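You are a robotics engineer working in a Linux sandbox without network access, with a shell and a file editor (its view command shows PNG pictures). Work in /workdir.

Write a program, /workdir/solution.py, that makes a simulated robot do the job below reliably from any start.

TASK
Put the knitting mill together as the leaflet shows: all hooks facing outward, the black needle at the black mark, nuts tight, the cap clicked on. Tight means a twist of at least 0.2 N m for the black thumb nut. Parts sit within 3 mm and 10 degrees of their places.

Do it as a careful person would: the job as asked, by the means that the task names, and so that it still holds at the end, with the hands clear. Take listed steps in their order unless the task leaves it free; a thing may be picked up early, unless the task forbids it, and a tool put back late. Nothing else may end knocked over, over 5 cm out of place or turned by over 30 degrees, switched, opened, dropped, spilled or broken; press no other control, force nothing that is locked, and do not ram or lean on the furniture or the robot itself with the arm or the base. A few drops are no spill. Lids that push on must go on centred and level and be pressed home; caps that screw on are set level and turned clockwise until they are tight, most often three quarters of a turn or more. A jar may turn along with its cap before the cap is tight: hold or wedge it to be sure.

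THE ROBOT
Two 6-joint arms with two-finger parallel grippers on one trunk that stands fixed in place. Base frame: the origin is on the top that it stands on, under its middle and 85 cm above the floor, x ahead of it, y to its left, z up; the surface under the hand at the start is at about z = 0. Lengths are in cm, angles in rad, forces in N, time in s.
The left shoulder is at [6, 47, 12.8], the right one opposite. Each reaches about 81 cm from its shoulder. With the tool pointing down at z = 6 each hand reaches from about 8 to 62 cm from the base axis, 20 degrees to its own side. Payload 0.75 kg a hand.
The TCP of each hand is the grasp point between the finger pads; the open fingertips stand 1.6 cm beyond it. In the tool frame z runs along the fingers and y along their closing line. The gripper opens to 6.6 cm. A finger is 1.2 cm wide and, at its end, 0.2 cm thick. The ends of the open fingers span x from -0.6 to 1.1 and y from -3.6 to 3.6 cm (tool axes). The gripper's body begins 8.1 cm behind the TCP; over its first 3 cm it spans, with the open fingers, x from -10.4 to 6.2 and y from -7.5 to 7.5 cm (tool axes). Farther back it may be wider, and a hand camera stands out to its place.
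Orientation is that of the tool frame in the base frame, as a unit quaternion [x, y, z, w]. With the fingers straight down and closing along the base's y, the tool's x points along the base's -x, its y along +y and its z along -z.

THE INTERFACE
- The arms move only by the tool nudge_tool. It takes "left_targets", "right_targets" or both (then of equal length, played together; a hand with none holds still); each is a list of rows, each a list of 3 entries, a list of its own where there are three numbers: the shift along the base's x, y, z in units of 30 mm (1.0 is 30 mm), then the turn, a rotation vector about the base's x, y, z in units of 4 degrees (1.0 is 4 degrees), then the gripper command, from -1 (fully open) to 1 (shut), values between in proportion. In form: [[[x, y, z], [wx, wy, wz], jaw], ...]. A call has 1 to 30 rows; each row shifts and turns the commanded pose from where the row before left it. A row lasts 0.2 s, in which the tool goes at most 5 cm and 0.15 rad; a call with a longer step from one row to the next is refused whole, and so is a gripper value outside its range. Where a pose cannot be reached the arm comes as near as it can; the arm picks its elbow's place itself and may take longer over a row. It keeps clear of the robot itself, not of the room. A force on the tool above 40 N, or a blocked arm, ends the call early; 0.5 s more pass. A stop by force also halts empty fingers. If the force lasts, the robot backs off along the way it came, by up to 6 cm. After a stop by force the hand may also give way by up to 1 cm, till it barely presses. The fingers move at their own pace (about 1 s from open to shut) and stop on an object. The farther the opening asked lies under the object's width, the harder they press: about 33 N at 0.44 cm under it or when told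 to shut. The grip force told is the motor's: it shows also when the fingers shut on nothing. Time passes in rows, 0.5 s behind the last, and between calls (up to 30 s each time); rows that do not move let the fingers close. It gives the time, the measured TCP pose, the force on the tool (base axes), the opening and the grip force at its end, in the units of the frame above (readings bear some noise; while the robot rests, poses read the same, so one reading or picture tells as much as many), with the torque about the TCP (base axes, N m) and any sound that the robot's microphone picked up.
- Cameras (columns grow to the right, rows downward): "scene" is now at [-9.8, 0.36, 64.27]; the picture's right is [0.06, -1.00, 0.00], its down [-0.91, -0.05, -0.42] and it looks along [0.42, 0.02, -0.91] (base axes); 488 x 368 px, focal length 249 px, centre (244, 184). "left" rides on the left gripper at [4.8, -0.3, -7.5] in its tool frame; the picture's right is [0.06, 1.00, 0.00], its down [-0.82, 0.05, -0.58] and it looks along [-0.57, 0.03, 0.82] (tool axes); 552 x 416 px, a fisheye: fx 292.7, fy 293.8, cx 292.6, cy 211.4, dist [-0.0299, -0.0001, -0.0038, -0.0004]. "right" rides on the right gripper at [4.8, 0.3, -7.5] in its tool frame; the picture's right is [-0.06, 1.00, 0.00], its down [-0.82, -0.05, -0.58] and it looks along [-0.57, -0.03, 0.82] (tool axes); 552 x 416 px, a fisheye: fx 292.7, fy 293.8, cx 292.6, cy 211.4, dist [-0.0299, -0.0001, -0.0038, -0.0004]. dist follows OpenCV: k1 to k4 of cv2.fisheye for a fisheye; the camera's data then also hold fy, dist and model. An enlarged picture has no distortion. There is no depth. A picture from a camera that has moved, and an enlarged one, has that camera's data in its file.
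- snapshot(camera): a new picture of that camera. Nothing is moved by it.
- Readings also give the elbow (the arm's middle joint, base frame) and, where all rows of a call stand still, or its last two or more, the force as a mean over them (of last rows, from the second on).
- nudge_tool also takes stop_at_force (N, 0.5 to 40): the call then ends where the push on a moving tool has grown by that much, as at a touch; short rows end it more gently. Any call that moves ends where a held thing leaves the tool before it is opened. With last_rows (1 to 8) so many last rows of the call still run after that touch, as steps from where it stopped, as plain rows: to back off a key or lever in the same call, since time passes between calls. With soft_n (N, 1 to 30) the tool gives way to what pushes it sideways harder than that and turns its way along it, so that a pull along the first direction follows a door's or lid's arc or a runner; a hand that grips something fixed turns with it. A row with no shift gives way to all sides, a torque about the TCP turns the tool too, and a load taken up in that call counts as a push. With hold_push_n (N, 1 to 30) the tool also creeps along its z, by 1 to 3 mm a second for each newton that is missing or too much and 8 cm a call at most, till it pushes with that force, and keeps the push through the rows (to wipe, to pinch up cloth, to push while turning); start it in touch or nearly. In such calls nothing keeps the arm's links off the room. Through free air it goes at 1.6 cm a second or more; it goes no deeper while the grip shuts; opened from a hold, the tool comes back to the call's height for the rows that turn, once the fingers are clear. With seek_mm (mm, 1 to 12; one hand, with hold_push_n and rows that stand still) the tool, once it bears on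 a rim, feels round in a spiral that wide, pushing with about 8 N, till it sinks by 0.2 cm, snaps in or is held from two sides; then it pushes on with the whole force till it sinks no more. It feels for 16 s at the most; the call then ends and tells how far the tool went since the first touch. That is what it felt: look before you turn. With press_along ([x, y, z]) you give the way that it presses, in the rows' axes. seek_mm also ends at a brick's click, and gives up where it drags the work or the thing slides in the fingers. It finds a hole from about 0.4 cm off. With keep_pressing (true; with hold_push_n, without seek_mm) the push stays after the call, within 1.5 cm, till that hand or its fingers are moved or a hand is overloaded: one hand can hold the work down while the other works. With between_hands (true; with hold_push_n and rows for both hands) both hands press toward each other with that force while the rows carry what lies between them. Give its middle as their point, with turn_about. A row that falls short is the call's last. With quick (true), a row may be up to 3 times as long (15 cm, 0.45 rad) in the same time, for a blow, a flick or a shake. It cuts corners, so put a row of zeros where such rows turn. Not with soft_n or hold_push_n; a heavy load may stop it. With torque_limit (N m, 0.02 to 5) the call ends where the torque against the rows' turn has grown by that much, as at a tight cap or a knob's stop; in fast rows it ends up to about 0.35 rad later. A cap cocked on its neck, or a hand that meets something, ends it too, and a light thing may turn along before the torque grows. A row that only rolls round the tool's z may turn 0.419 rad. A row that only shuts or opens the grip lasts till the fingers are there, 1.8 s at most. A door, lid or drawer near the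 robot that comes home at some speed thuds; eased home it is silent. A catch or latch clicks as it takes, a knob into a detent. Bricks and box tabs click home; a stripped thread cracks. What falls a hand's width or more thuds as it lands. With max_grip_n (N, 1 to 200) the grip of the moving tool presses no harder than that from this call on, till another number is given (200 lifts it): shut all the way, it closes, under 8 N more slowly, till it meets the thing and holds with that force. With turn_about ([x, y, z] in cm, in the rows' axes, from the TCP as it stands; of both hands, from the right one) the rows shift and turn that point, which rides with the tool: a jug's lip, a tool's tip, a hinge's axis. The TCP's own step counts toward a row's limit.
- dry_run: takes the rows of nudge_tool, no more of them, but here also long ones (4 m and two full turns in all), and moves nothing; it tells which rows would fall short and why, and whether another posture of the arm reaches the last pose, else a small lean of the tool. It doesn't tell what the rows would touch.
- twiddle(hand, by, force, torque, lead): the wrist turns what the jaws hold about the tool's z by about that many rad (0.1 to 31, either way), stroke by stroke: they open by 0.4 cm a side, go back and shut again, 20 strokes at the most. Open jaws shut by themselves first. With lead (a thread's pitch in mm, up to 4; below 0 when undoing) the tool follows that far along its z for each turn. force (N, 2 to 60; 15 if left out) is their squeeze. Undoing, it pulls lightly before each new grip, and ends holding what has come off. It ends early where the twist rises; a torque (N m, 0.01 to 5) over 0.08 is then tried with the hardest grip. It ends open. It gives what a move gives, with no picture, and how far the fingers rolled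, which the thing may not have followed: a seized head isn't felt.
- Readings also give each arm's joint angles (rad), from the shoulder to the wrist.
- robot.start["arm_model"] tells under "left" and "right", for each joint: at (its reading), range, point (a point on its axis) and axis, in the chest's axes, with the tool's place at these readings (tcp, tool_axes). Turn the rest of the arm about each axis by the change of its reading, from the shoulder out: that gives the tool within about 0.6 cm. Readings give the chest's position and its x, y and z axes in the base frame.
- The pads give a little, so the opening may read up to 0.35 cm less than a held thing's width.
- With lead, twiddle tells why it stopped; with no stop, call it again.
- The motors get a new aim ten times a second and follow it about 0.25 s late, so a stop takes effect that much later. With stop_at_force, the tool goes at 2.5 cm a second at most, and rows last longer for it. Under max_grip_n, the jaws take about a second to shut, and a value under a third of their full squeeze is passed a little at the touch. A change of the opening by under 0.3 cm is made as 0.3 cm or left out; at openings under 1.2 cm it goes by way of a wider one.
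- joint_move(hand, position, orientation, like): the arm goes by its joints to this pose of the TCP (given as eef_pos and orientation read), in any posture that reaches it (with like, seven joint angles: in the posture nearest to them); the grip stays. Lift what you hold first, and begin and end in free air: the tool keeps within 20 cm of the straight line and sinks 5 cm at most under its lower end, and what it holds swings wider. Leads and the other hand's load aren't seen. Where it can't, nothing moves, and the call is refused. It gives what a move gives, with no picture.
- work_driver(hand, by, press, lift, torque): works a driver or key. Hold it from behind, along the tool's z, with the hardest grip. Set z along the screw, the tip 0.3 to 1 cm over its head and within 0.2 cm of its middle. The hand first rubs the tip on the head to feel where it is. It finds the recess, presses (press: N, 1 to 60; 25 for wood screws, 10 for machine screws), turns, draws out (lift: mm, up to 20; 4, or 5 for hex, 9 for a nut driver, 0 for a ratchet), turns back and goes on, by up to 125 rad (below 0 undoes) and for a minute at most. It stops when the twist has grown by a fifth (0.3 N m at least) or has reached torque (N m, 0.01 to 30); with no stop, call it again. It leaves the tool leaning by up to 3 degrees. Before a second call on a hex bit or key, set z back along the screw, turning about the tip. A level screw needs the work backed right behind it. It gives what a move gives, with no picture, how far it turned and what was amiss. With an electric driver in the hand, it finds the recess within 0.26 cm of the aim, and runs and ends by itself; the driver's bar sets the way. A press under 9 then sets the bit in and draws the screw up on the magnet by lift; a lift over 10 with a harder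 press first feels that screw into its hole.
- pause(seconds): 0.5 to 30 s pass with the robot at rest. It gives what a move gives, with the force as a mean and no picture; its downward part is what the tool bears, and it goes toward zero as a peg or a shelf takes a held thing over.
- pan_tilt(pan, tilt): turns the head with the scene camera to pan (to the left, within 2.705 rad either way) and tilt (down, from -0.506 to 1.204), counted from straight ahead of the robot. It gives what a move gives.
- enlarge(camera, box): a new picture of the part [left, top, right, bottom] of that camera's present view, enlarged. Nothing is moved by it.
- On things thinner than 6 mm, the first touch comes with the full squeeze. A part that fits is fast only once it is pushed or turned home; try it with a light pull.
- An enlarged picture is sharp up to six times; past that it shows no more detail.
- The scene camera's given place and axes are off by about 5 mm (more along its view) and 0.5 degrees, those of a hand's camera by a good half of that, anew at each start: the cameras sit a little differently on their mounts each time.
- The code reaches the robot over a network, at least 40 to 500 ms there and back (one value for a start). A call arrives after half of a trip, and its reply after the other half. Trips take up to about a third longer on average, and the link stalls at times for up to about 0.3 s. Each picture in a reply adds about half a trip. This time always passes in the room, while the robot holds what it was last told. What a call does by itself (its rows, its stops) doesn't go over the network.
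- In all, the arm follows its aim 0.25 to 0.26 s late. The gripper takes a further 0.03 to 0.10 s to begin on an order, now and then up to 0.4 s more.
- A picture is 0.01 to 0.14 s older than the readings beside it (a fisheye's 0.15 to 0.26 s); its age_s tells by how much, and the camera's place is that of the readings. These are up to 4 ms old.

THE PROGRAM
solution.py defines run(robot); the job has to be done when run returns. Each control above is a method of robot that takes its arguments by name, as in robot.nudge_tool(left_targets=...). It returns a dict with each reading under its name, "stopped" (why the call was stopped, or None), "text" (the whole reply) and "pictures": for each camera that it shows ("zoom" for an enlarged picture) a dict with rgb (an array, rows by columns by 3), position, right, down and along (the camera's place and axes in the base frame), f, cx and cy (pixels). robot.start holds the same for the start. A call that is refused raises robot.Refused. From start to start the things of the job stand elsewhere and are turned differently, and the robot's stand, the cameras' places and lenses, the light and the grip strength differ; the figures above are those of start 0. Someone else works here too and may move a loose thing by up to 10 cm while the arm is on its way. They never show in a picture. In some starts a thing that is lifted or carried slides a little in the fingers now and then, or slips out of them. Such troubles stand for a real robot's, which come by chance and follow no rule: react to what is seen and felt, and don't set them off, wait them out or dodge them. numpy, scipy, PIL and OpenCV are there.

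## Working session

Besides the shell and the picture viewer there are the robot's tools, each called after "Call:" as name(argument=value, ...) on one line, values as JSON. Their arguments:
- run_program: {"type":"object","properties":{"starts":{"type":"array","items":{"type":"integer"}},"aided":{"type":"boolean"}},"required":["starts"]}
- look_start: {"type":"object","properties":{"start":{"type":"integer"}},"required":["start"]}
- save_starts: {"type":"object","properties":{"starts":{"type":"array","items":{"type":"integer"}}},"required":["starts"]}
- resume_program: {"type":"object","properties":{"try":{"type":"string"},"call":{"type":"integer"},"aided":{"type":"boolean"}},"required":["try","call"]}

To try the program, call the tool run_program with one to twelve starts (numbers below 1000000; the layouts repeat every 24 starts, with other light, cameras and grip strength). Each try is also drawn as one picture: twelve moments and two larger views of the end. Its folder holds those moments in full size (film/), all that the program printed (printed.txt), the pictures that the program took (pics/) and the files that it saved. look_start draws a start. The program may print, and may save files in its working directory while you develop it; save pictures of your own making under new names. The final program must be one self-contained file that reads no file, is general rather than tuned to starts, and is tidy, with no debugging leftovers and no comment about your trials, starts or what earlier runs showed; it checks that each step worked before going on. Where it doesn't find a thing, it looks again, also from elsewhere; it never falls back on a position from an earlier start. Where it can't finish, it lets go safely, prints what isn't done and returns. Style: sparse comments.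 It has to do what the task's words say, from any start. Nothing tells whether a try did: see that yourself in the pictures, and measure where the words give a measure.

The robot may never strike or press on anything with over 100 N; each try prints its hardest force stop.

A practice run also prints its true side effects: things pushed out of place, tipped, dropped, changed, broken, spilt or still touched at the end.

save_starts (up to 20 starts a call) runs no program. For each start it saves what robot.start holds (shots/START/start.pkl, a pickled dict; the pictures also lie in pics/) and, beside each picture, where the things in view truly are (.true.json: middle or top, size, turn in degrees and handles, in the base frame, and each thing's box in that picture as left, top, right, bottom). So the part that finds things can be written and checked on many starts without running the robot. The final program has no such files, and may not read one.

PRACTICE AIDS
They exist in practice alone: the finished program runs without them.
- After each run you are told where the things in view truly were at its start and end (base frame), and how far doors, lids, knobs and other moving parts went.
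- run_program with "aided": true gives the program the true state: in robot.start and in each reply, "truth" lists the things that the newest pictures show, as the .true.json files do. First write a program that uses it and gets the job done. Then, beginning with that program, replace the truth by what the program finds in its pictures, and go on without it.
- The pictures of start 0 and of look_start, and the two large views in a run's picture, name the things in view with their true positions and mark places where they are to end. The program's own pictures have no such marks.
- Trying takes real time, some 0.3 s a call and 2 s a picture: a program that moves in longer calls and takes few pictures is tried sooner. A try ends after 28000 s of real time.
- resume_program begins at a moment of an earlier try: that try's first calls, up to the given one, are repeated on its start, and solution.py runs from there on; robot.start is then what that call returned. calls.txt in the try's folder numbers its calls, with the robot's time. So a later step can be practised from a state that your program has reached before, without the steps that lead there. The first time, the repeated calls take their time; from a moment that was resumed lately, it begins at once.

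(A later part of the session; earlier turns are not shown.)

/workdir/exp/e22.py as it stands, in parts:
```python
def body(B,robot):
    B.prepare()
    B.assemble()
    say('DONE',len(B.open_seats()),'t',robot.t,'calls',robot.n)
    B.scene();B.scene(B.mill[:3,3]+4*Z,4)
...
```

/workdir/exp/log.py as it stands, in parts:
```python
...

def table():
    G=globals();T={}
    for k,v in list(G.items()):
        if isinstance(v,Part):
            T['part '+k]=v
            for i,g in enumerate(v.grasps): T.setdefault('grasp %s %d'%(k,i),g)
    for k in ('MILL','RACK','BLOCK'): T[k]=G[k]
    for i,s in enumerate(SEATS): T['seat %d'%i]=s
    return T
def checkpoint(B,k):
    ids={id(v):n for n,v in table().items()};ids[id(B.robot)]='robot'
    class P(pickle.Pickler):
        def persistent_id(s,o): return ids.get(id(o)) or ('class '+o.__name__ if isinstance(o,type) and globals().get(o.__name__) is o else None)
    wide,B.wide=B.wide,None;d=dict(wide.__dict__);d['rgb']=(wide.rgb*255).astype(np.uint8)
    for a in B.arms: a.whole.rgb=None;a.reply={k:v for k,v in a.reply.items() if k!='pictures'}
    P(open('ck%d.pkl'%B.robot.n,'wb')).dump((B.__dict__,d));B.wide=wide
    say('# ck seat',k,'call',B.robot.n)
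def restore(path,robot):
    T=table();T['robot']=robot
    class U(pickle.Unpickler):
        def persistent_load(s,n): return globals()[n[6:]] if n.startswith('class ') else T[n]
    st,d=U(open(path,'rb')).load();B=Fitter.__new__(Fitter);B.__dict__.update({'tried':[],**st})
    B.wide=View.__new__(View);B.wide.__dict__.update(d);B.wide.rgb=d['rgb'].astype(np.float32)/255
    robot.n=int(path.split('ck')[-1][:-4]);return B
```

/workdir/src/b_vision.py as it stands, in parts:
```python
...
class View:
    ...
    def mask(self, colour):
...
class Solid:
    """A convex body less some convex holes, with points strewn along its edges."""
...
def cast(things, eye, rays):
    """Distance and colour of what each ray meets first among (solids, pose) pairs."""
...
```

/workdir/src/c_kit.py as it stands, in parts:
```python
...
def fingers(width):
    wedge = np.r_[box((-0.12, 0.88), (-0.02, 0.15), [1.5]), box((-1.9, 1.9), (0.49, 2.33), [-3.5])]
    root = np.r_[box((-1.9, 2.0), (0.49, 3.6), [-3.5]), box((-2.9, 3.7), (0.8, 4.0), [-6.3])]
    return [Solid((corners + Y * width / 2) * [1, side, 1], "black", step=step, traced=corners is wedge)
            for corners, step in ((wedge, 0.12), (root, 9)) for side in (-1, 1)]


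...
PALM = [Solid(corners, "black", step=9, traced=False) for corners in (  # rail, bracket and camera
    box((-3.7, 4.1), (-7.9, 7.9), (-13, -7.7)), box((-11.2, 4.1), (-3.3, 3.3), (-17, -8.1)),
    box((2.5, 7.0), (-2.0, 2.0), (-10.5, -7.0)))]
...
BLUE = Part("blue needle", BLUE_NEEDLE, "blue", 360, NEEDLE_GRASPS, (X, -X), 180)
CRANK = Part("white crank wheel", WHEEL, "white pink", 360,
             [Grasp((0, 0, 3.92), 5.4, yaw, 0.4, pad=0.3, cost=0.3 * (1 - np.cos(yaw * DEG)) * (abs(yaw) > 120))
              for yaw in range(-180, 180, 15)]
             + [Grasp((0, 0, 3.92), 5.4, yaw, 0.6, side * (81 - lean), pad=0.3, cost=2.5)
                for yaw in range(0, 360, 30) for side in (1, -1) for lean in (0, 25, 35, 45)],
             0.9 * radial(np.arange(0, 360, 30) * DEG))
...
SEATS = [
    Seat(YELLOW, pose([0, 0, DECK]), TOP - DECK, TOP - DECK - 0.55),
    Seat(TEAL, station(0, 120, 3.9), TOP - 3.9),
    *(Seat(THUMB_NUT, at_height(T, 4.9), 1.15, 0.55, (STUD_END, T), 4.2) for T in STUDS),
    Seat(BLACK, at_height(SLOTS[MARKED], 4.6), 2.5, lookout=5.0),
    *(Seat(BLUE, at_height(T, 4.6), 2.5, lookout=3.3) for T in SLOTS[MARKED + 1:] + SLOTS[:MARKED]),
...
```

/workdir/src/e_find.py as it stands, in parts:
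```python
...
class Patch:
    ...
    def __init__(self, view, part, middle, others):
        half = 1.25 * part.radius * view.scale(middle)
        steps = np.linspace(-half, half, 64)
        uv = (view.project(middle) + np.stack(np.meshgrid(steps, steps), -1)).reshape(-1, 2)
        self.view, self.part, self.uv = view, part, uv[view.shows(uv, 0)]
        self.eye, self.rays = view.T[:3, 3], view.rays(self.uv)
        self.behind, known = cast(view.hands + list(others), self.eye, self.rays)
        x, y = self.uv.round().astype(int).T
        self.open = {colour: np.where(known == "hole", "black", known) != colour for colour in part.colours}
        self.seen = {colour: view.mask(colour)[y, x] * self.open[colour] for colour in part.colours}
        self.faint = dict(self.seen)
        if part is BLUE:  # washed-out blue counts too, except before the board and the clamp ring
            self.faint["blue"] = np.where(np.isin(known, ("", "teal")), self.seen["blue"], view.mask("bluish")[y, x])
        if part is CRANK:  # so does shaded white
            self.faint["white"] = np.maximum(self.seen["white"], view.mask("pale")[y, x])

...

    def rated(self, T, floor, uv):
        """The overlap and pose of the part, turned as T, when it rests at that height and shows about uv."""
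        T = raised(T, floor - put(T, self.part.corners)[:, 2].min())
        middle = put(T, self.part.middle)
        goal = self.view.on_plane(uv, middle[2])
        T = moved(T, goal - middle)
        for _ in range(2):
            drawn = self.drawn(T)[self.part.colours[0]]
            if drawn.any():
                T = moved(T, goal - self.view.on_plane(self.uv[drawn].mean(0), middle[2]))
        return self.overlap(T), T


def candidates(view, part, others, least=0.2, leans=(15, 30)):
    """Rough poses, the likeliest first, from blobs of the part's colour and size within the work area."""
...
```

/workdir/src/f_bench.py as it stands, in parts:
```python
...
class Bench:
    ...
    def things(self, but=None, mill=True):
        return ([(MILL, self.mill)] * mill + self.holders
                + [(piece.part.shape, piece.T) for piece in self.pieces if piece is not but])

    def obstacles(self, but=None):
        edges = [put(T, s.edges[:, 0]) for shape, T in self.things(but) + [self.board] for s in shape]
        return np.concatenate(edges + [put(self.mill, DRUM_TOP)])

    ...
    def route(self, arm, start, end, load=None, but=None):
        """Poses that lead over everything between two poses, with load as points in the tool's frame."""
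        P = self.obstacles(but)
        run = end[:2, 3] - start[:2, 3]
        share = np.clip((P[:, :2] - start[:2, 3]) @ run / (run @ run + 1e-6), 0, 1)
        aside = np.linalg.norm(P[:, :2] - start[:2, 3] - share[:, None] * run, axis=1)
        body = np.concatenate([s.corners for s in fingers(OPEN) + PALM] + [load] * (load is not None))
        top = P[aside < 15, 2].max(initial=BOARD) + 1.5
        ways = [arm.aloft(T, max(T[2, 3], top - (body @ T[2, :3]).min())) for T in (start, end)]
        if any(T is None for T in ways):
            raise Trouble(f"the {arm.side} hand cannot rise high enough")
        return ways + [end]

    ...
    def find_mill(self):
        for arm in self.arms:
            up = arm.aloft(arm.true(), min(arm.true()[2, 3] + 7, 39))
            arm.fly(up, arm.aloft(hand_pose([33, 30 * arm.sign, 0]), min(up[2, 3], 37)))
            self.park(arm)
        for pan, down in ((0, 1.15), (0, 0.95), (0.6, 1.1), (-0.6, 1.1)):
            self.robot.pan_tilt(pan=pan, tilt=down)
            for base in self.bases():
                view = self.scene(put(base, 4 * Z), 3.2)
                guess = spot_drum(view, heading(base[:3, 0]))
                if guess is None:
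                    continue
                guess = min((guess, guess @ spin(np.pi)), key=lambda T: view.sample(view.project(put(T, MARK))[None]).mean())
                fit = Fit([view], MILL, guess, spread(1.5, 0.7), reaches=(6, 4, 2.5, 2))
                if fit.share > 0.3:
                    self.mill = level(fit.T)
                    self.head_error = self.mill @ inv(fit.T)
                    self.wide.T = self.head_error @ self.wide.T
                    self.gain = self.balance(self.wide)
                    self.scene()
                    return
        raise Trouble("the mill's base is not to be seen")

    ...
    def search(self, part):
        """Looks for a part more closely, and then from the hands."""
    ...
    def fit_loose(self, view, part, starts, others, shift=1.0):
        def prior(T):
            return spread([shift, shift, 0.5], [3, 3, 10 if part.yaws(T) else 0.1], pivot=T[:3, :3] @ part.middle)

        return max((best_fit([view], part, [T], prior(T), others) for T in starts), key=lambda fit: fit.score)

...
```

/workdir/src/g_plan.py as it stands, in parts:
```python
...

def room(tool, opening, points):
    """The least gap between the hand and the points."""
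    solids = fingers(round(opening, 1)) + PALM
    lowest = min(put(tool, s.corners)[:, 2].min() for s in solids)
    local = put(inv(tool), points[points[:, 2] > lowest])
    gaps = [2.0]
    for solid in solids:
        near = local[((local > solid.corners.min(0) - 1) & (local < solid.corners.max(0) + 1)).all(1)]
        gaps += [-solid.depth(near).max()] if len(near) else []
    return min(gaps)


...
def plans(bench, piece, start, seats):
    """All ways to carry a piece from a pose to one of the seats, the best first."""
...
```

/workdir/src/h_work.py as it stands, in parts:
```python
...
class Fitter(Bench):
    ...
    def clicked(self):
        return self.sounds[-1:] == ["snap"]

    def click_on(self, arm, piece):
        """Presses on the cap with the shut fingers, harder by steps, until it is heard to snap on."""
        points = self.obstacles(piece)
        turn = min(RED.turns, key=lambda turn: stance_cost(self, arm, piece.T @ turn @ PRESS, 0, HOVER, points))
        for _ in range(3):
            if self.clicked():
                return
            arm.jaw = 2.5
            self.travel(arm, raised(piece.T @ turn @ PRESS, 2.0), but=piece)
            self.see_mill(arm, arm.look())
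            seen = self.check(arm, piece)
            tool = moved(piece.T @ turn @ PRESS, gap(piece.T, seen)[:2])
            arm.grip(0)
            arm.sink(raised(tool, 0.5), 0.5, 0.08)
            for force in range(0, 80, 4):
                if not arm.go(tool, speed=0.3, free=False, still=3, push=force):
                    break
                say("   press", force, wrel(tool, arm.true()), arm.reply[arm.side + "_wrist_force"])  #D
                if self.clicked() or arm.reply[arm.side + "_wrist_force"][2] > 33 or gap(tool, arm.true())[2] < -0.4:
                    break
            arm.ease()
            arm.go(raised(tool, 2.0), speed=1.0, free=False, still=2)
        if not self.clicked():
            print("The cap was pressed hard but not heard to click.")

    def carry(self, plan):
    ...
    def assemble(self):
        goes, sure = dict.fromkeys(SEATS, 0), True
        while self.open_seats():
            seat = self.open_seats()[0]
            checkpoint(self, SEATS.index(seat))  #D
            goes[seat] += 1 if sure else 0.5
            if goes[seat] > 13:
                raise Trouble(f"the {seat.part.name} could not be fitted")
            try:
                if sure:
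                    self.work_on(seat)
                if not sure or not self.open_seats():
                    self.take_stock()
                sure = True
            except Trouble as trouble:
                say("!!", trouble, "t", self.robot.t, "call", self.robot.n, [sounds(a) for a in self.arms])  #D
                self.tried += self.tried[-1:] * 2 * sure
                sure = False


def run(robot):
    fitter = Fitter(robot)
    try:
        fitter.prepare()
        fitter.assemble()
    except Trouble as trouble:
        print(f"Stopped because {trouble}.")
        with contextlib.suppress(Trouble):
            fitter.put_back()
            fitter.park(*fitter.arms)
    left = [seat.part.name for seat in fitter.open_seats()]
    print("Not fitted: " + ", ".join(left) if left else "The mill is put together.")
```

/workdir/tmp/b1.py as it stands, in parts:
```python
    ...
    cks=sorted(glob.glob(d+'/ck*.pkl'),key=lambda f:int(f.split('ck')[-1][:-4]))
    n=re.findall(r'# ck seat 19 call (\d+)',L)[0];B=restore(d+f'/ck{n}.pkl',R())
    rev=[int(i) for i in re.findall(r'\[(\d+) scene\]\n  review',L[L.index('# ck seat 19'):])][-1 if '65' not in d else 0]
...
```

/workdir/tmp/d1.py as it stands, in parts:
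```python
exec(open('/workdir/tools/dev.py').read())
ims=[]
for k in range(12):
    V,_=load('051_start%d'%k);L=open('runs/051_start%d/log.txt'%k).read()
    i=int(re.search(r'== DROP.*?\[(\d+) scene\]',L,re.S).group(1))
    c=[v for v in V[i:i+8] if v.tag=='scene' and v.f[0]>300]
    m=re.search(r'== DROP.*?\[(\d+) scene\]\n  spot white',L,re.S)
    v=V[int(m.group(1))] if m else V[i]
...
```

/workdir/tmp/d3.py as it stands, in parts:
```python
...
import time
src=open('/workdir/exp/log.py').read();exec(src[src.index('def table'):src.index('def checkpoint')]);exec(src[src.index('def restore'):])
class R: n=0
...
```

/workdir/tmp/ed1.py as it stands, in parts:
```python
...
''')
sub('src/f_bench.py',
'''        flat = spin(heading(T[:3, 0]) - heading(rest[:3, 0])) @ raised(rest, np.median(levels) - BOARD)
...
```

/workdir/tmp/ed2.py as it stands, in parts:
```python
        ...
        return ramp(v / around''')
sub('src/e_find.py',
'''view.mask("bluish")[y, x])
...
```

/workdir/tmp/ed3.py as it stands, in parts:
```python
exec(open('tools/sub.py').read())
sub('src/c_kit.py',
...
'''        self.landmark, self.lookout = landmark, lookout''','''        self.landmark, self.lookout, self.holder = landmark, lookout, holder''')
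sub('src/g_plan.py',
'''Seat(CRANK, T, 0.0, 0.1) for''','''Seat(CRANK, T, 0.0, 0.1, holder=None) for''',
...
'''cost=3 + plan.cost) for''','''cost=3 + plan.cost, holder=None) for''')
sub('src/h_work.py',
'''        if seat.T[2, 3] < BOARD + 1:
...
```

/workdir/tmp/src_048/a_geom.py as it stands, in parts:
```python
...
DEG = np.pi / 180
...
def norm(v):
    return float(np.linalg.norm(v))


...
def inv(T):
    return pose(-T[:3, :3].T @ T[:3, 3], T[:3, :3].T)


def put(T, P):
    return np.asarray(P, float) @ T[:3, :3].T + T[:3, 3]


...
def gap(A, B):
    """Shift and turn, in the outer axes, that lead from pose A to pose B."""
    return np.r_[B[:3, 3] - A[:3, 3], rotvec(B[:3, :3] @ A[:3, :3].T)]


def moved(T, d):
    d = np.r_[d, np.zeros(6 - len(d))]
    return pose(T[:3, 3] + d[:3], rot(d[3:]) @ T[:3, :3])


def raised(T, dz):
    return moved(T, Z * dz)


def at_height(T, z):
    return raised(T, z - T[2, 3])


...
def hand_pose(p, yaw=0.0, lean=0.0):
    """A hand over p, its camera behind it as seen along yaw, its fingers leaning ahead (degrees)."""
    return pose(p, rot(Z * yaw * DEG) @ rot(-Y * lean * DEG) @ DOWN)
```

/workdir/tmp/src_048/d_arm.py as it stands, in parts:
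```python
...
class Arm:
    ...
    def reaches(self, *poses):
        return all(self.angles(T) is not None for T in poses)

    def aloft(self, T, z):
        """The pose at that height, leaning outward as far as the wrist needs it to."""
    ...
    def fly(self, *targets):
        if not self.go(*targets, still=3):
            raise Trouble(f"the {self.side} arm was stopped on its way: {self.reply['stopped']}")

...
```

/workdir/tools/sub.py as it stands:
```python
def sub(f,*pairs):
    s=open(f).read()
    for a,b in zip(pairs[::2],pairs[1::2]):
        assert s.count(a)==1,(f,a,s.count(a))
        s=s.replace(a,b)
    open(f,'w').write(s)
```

View /workdir/tmp/m.png

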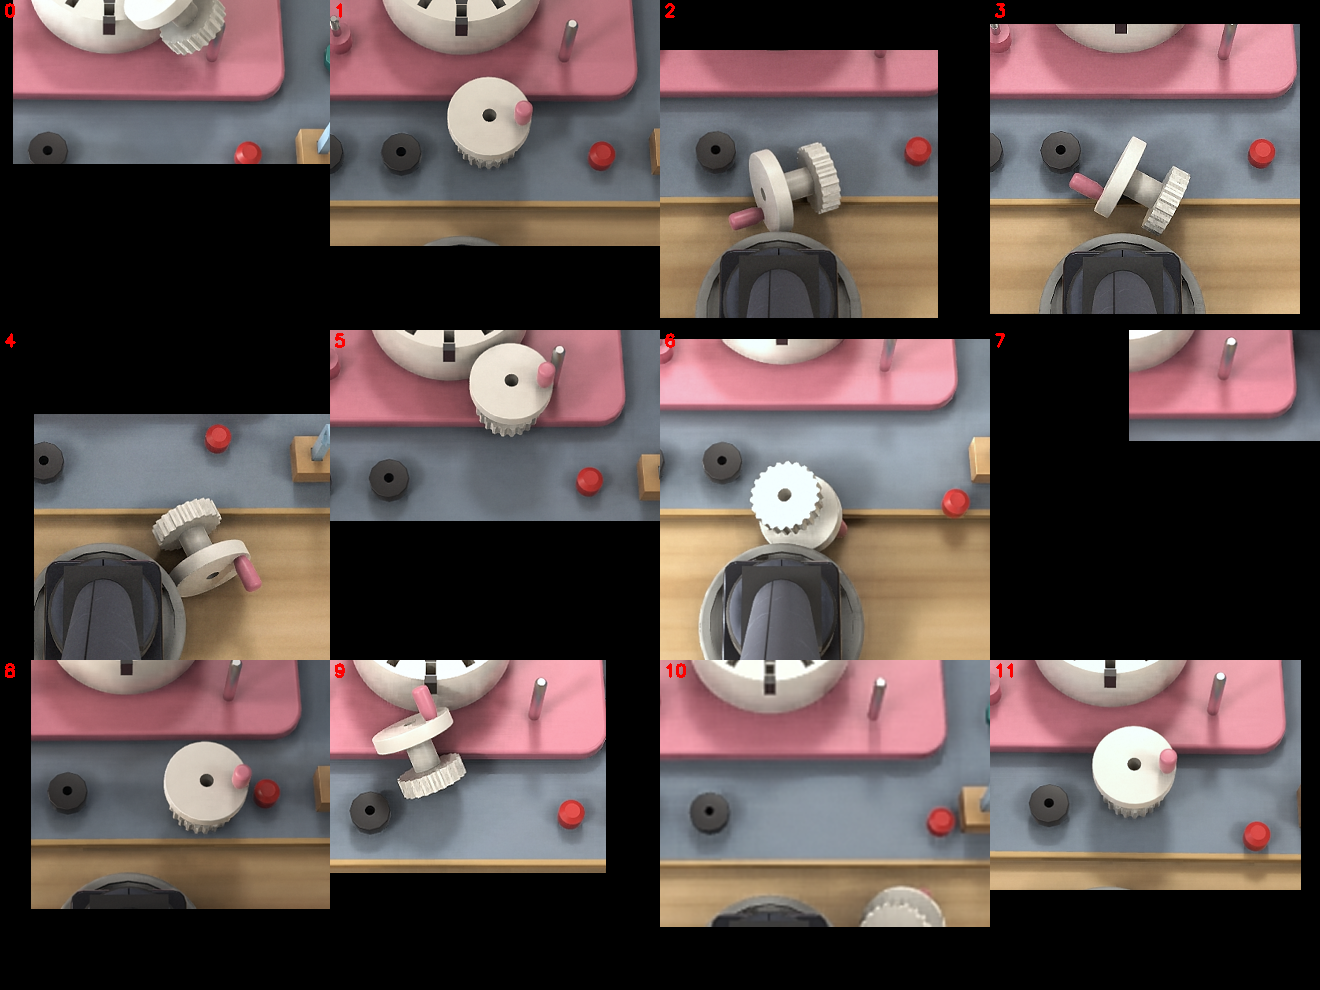

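```bash
cd /workdir && cat > tmp/ed4.py <<'E'
exec(open('tools/sub.py').read())
s=open('src/e_find.py').read()
a=s.index('        self.open = {');b=s.index('    def rated(')
s=s[:a]+'''        self.open = {colour: 1.0 * (np.where(known == "hole", "black", known) != colour) for colour in part.colours}
        self.seen = {colour: view.mask(colour)[y, x] * self.open[colour] for colour in part.colours}
        self.faint = dict(self.seen)
        if part is BLUE:  # washed-out blue counts too, except before the board and the clamp ring
            self.faint["blue"] = np.where(np.isin(known, ("", "teal", "blue")), self.seen["blue"], view.mask("bluish")[y, x])
        if part is CRANK:  # so does shaded white
            self.faint["white"] = np.maximum(self.seen["white"], view.mask("pale")[y, x] * self.open["white"])

    def drawn(self, T):
        depth, colours = cast([(self.part.shape, T)], self.eye, self.rays)
        return {c: (colours == c) & (depth < self.behind) for c in self.seen}

    def overlap(self, T):
        drawn = self.drawn(T)
        union = sum(np.maximum(self.open[c], 0.25) @ drawn[c] + self.seen[c] @ ~drawn[c] for c in drawn)
        return sum(self.faint[c] @ drawn[c] for c in drawn) / (union + 1)

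    def cover(self, T):
        drawn = self.drawn(T)
        return sum(self.faint[c] @ drawn[c] for c in drawn) / (sum(self.open[c] @ drawn[c] for c in drawn) + 1)

'''+s[b:]
open('src/e_find.py','w').write(s)
sub('src/e_find.py',
'''            drawn = self.drawn(T)[self.part.colours[0]]
''','''            drawn = self.drawn(T)[colour] & (self.open[colour] > 0)
''',
'''        middle = put(T, self.part.middle)
        goal =''','''        middle, colour = put(T, self.part.middle), self.part.colours[0]
        goal =''')
sub('src/g_plan.py',
'''def room(tool, opening, points):
    """The least gap between the hand and the points."""
    solids = fingers(round(opening, 1)) + PALM
''','''def room(tool, opening, points, load=()):
    """The least gap between the points and the hand with its load."""
    solids = [*fingers(round(opening, 1)), *PALM, *load]
''')
sub('src/f_bench.py',
'''        P = self.obstacles(but)
        run = end''','''        P = self.obstacles(but)
        low = at_height(start, max(start[2, 3], end[2, 3]))
        hop = gap(low, end)
        if load is not None and norm(hop[:3]) < 12 and norm(hop[3:]) < 20 * DEG and arm.reaches(low):
            hull = [Solid(load, "", step=9)]
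            if all(room(raised(moved(low, s * hop), -1), arm.width, P, hull) > 0.6 for s in np.linspace(0, 1, 16)):
                say("  low route")  #D
                return [low, end]
        run = end''',
'''"""Poses that lead over everything between two poses, with load as points in the tool's frame."""''',
'''"""Poses that lead from start to end, with load as points in the tool's frame.

        A load stays low on a short, clear way; otherwise the hand goes over everything.
        """''')
E
python3 tmp/ed4.py
cat > tmp/d4.py <<'E'
exec(open('/workdir/tools/dev.py').read())
import time
src=open('/workdir/exp/log.py').read();exec(src[src.index('def table'):src.index('def checkpoint')]);exec(src[src.index('def restore'):])
class R: n=0
def say(*a): pass
for d in sorted(glob.glob('runs/048_start*'))[:12]:
    L=open(d+'/log.txt').read();n=re.search(r'# ck seat 16 call (\d+)',L).group(1)
    B=restore(d+f'/ck{n}.pkl',R());pc=[p for p in B.pieces if p.part is CRANK][0]
    p=plans(B,pc,pc.T,[SEATS[16]])[0];held=inv(p.grasp.T);p.arm.width=5.23
    start=raised(p.start@p.grasp.T,2.6);end=raised(B.mill@p.seat.T,p.seat.entry+p.seat.lookout)@p.grasp.T
    load=put(held,CRANK.corners);r=B.route(p.arm,start,end,load,pc)
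    low=r[0];hop=gap(at_height(start,end[2,3]),end);hull=[Solid(load,'',step=9)]
    print(d,len(r),(r[0]@held)[2,3].round(1),hop,min(room(raised(moved(at_height(start,end[2,3]), s * hop), -1), 5.2, B.obstacles(pc), hull) for s in np.linspace(0, 1, 16)))
for k in (7,9,3):
    d='runs/051_start%d'%k;V,_=load_(d[5:]) if 0 else (None,None)
E
python3 tmp/d4.py
cat > tmp/d5.py <<'E'
exec(open('/workdir/tools/dev.py').read())
src=open('/workdir/exp/log.py').read();exec(src[src.index('def table'):src.index('def checkpoint')]);exec(src[src.index('def restore'):])
class R: n=0
def say(*a): pass
for k in (7,9,0):
    d='runs/051_start%d'%k;V,_=load(d[5:]);L=open(d+'/log.txt').read()
    n=re.search(r'# ck seat 16 call (\d+)',L).group(1);B=restore(d+f'/ck{n}.pkl',R());B.pieces=[p for p in B.pieces if p.part is not CRANK]
    for i,blk in re.findall(r'\[(\d+) scene\]\n((?:  spot white.*\n)+)',L)[:4]:
        v=V[int(i)];old=re.findall(r'wheel (\S+ \[.*?\])',blk)
        new=[]
        for r in candidates(v,CRANK,B.things())[:2]:
            f=B.fit_loose(v,CRANK,r,B.things());new.append(('%.2f'%f.score,put(f.T,CRANK.middle).round(1).tolist()))
        print(k,i,old,new)
E
python3 tmp/d5.py
```

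```text
runs/048_start76 2 8.9 [ 6.641 -3.651  0.    -0.002  0.009 -0.04 ] 1.014821411292624
runs/048_start77 2 8.9 [ 6.554 -4.09   0.     0.005  0.005 -0.067] 1.0119926106708057
runs/048_start78 2 8.9 [ 6.791 -4.205  0.     0.004  0.018 -0.059] 1.0023080964438762
runs/048_start79 2 8.9 [ 6.733 -4.23   0.    -0.002  0.008 -0.037] 1.0223569428343575
runs/048_start80 2 8.9 [ 6.747 -4.31   0.    -0.003  0.006 -0.043] 1.0173494511476862
runs/048_start81 2 8.9 [ 6.97  -4.218  0.     0.001  0.005 -0.024] 1.0016039927587008
runs/048_start82 2 8.9 [ 7.018 -4.179  0.     0.002  0.003 -0.021] 0.993095098378078
runs/048_start83 2 8.9 [ 6.67  -4.225  0.    -0.001  0.009 -0.045] 1.0007269409433746
runs/048_start84 2 8.9 [ 6.954 -4.351  0.     0.003  0.007 -0.028] 1.0090259040627672
runs/048_start85 2 8.9 [ 6.586 -3.726  0.    -0.003  0.004 -0.057] 1.0188951926857595
runs/048_start86 2 8.9 [ 7.162 -4.093  0.    -0.002  0.008 -0.022] 1.0157324765602658
runs/048_start87 2 8.9 [ 6.998 -4.251  0.    -0.007  0.005 -0.025] 1.0066884015423172
7 7 ['0.91 [11.44 -3.53  4.17]', '0.66 [20.49 -1.52  9.48]'] [('0.91', [11.4, -3.5, 4.2]), ('0.53', [20.2, -1.6, 9.4])]
7 34 ['0.76 [ 24.37 -15.64   3.77]', '0.12 [ 27.47 -14.59   3.72]'] [('0.76', [24.4, -15.6, 3.8]), ('0.33', [27.2, -15.5, 4.1])]
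9 7 ['0.94 [10.67 -1.55  4.12]'] [('0.94', [10.7, -1.5, 4.1])]
9 34 ['0.40 [23.69 -2.94  8.89]', '0.38 [15.67  2.67  5.46]'] [('0.36', [15.6, 2.6, 5.7]), ('0.27', [13.2, 1.0, 3.5])]
9 35 ['0.38 [15.6   2.65  5.71]', '0.26 [12.33  2.09  3.57]'] [('0.37', [15.6, 2.7, 5.7]), ('0.26', [12.6, 2.0, 4.1])]
9 45 ['0.47 [16.92  2.02  4.91]', '0.33 [13.06 -0.28  3.51]'] [('0.44', [16.7, 1.9, 4.9]), ('0.34', [13.3, 1.5, 3.8])]
0 7 ['0.90 [10.68 -1.98  4.03]'] [('0.90', [10.7, -2.0, 4.0])]
0 34 ['0.44 [21.56 -2.25  4.9 ]'] [('0.40', [21.5, -2.3, 4.9])]
0 45 ['0.49 [21.28 -2.19  4.78]', '0.33 [20.93 -2.24  5.19]'] [('0.46', [21.3, -2.2, 4.8]), ('0.38', [22.4, -2.1, 6.0])]
0 47 ['0.33 [24.65  3.51  8.61]'] []
```

```bash
cd /workdir && cat > tmp/ed5.py <<'E'
exec(open('tools/sub.py').read())
sub('src/h_work.py',
'''        if not self.clicked():
            print("The cap was pressed hard but not heard to click.")
''','',
'''            except Trouble as trouble:
                say("!!", trouble,''','''            except (Trouble, self.robot.Refused):
                say("!!", __import__("sys").exc_info()[1],''',
'''    except Trouble as trouble:
        print(f"Stopped because {trouble}.")
        with contextlib.suppress(Trouble):
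''','''    except (Trouble, robot.Refused) as trouble:
        print(f"Stopped: {trouble}.")
        with contextlib.suppress(Trouble, robot.Refused):
''',
'''    print("Not fitted: " + ", ".join(left) if left else "The mill is put together.")
''','''    if left:
        print("Not fitted:", ", ".join(left))
    elif not fitter.clicked():
        print("All parts are on, but the cap was not heard to click.")
    else:
        print("The mill is put together.")
''')
sub('src/f_bench.py',
'''            arm.fly(up, arm.aloft(hand_pose([33, 30 * arm.sign, 0]), min(up[2, 3], 37)))
''','''            if up is not None:
                arm.fly(up, arm.aloft(hand_pose([33, 30 * arm.sign, 0]), min(up[2, 3], 37)))
''')
E
python3 tmp/ed5.py; grep -h HEARD runs/04[78]_start*/log.txt | sort | uniq -c; sed -i "s/say('DONE',len(B.open_seats()),/say('DONE',len(B.open_seats()),B.clicked(),/" exp/e22.py; ./mk.sh exp/e22.py; rm -rf tmp/src_052; cp -r src tmp/src_052; du -sh runs; df -h /workdir | tail -1
```

```text
     23    HEARD snap
12G	runs
/dev/vda        252G   13G   69G  16% /
```

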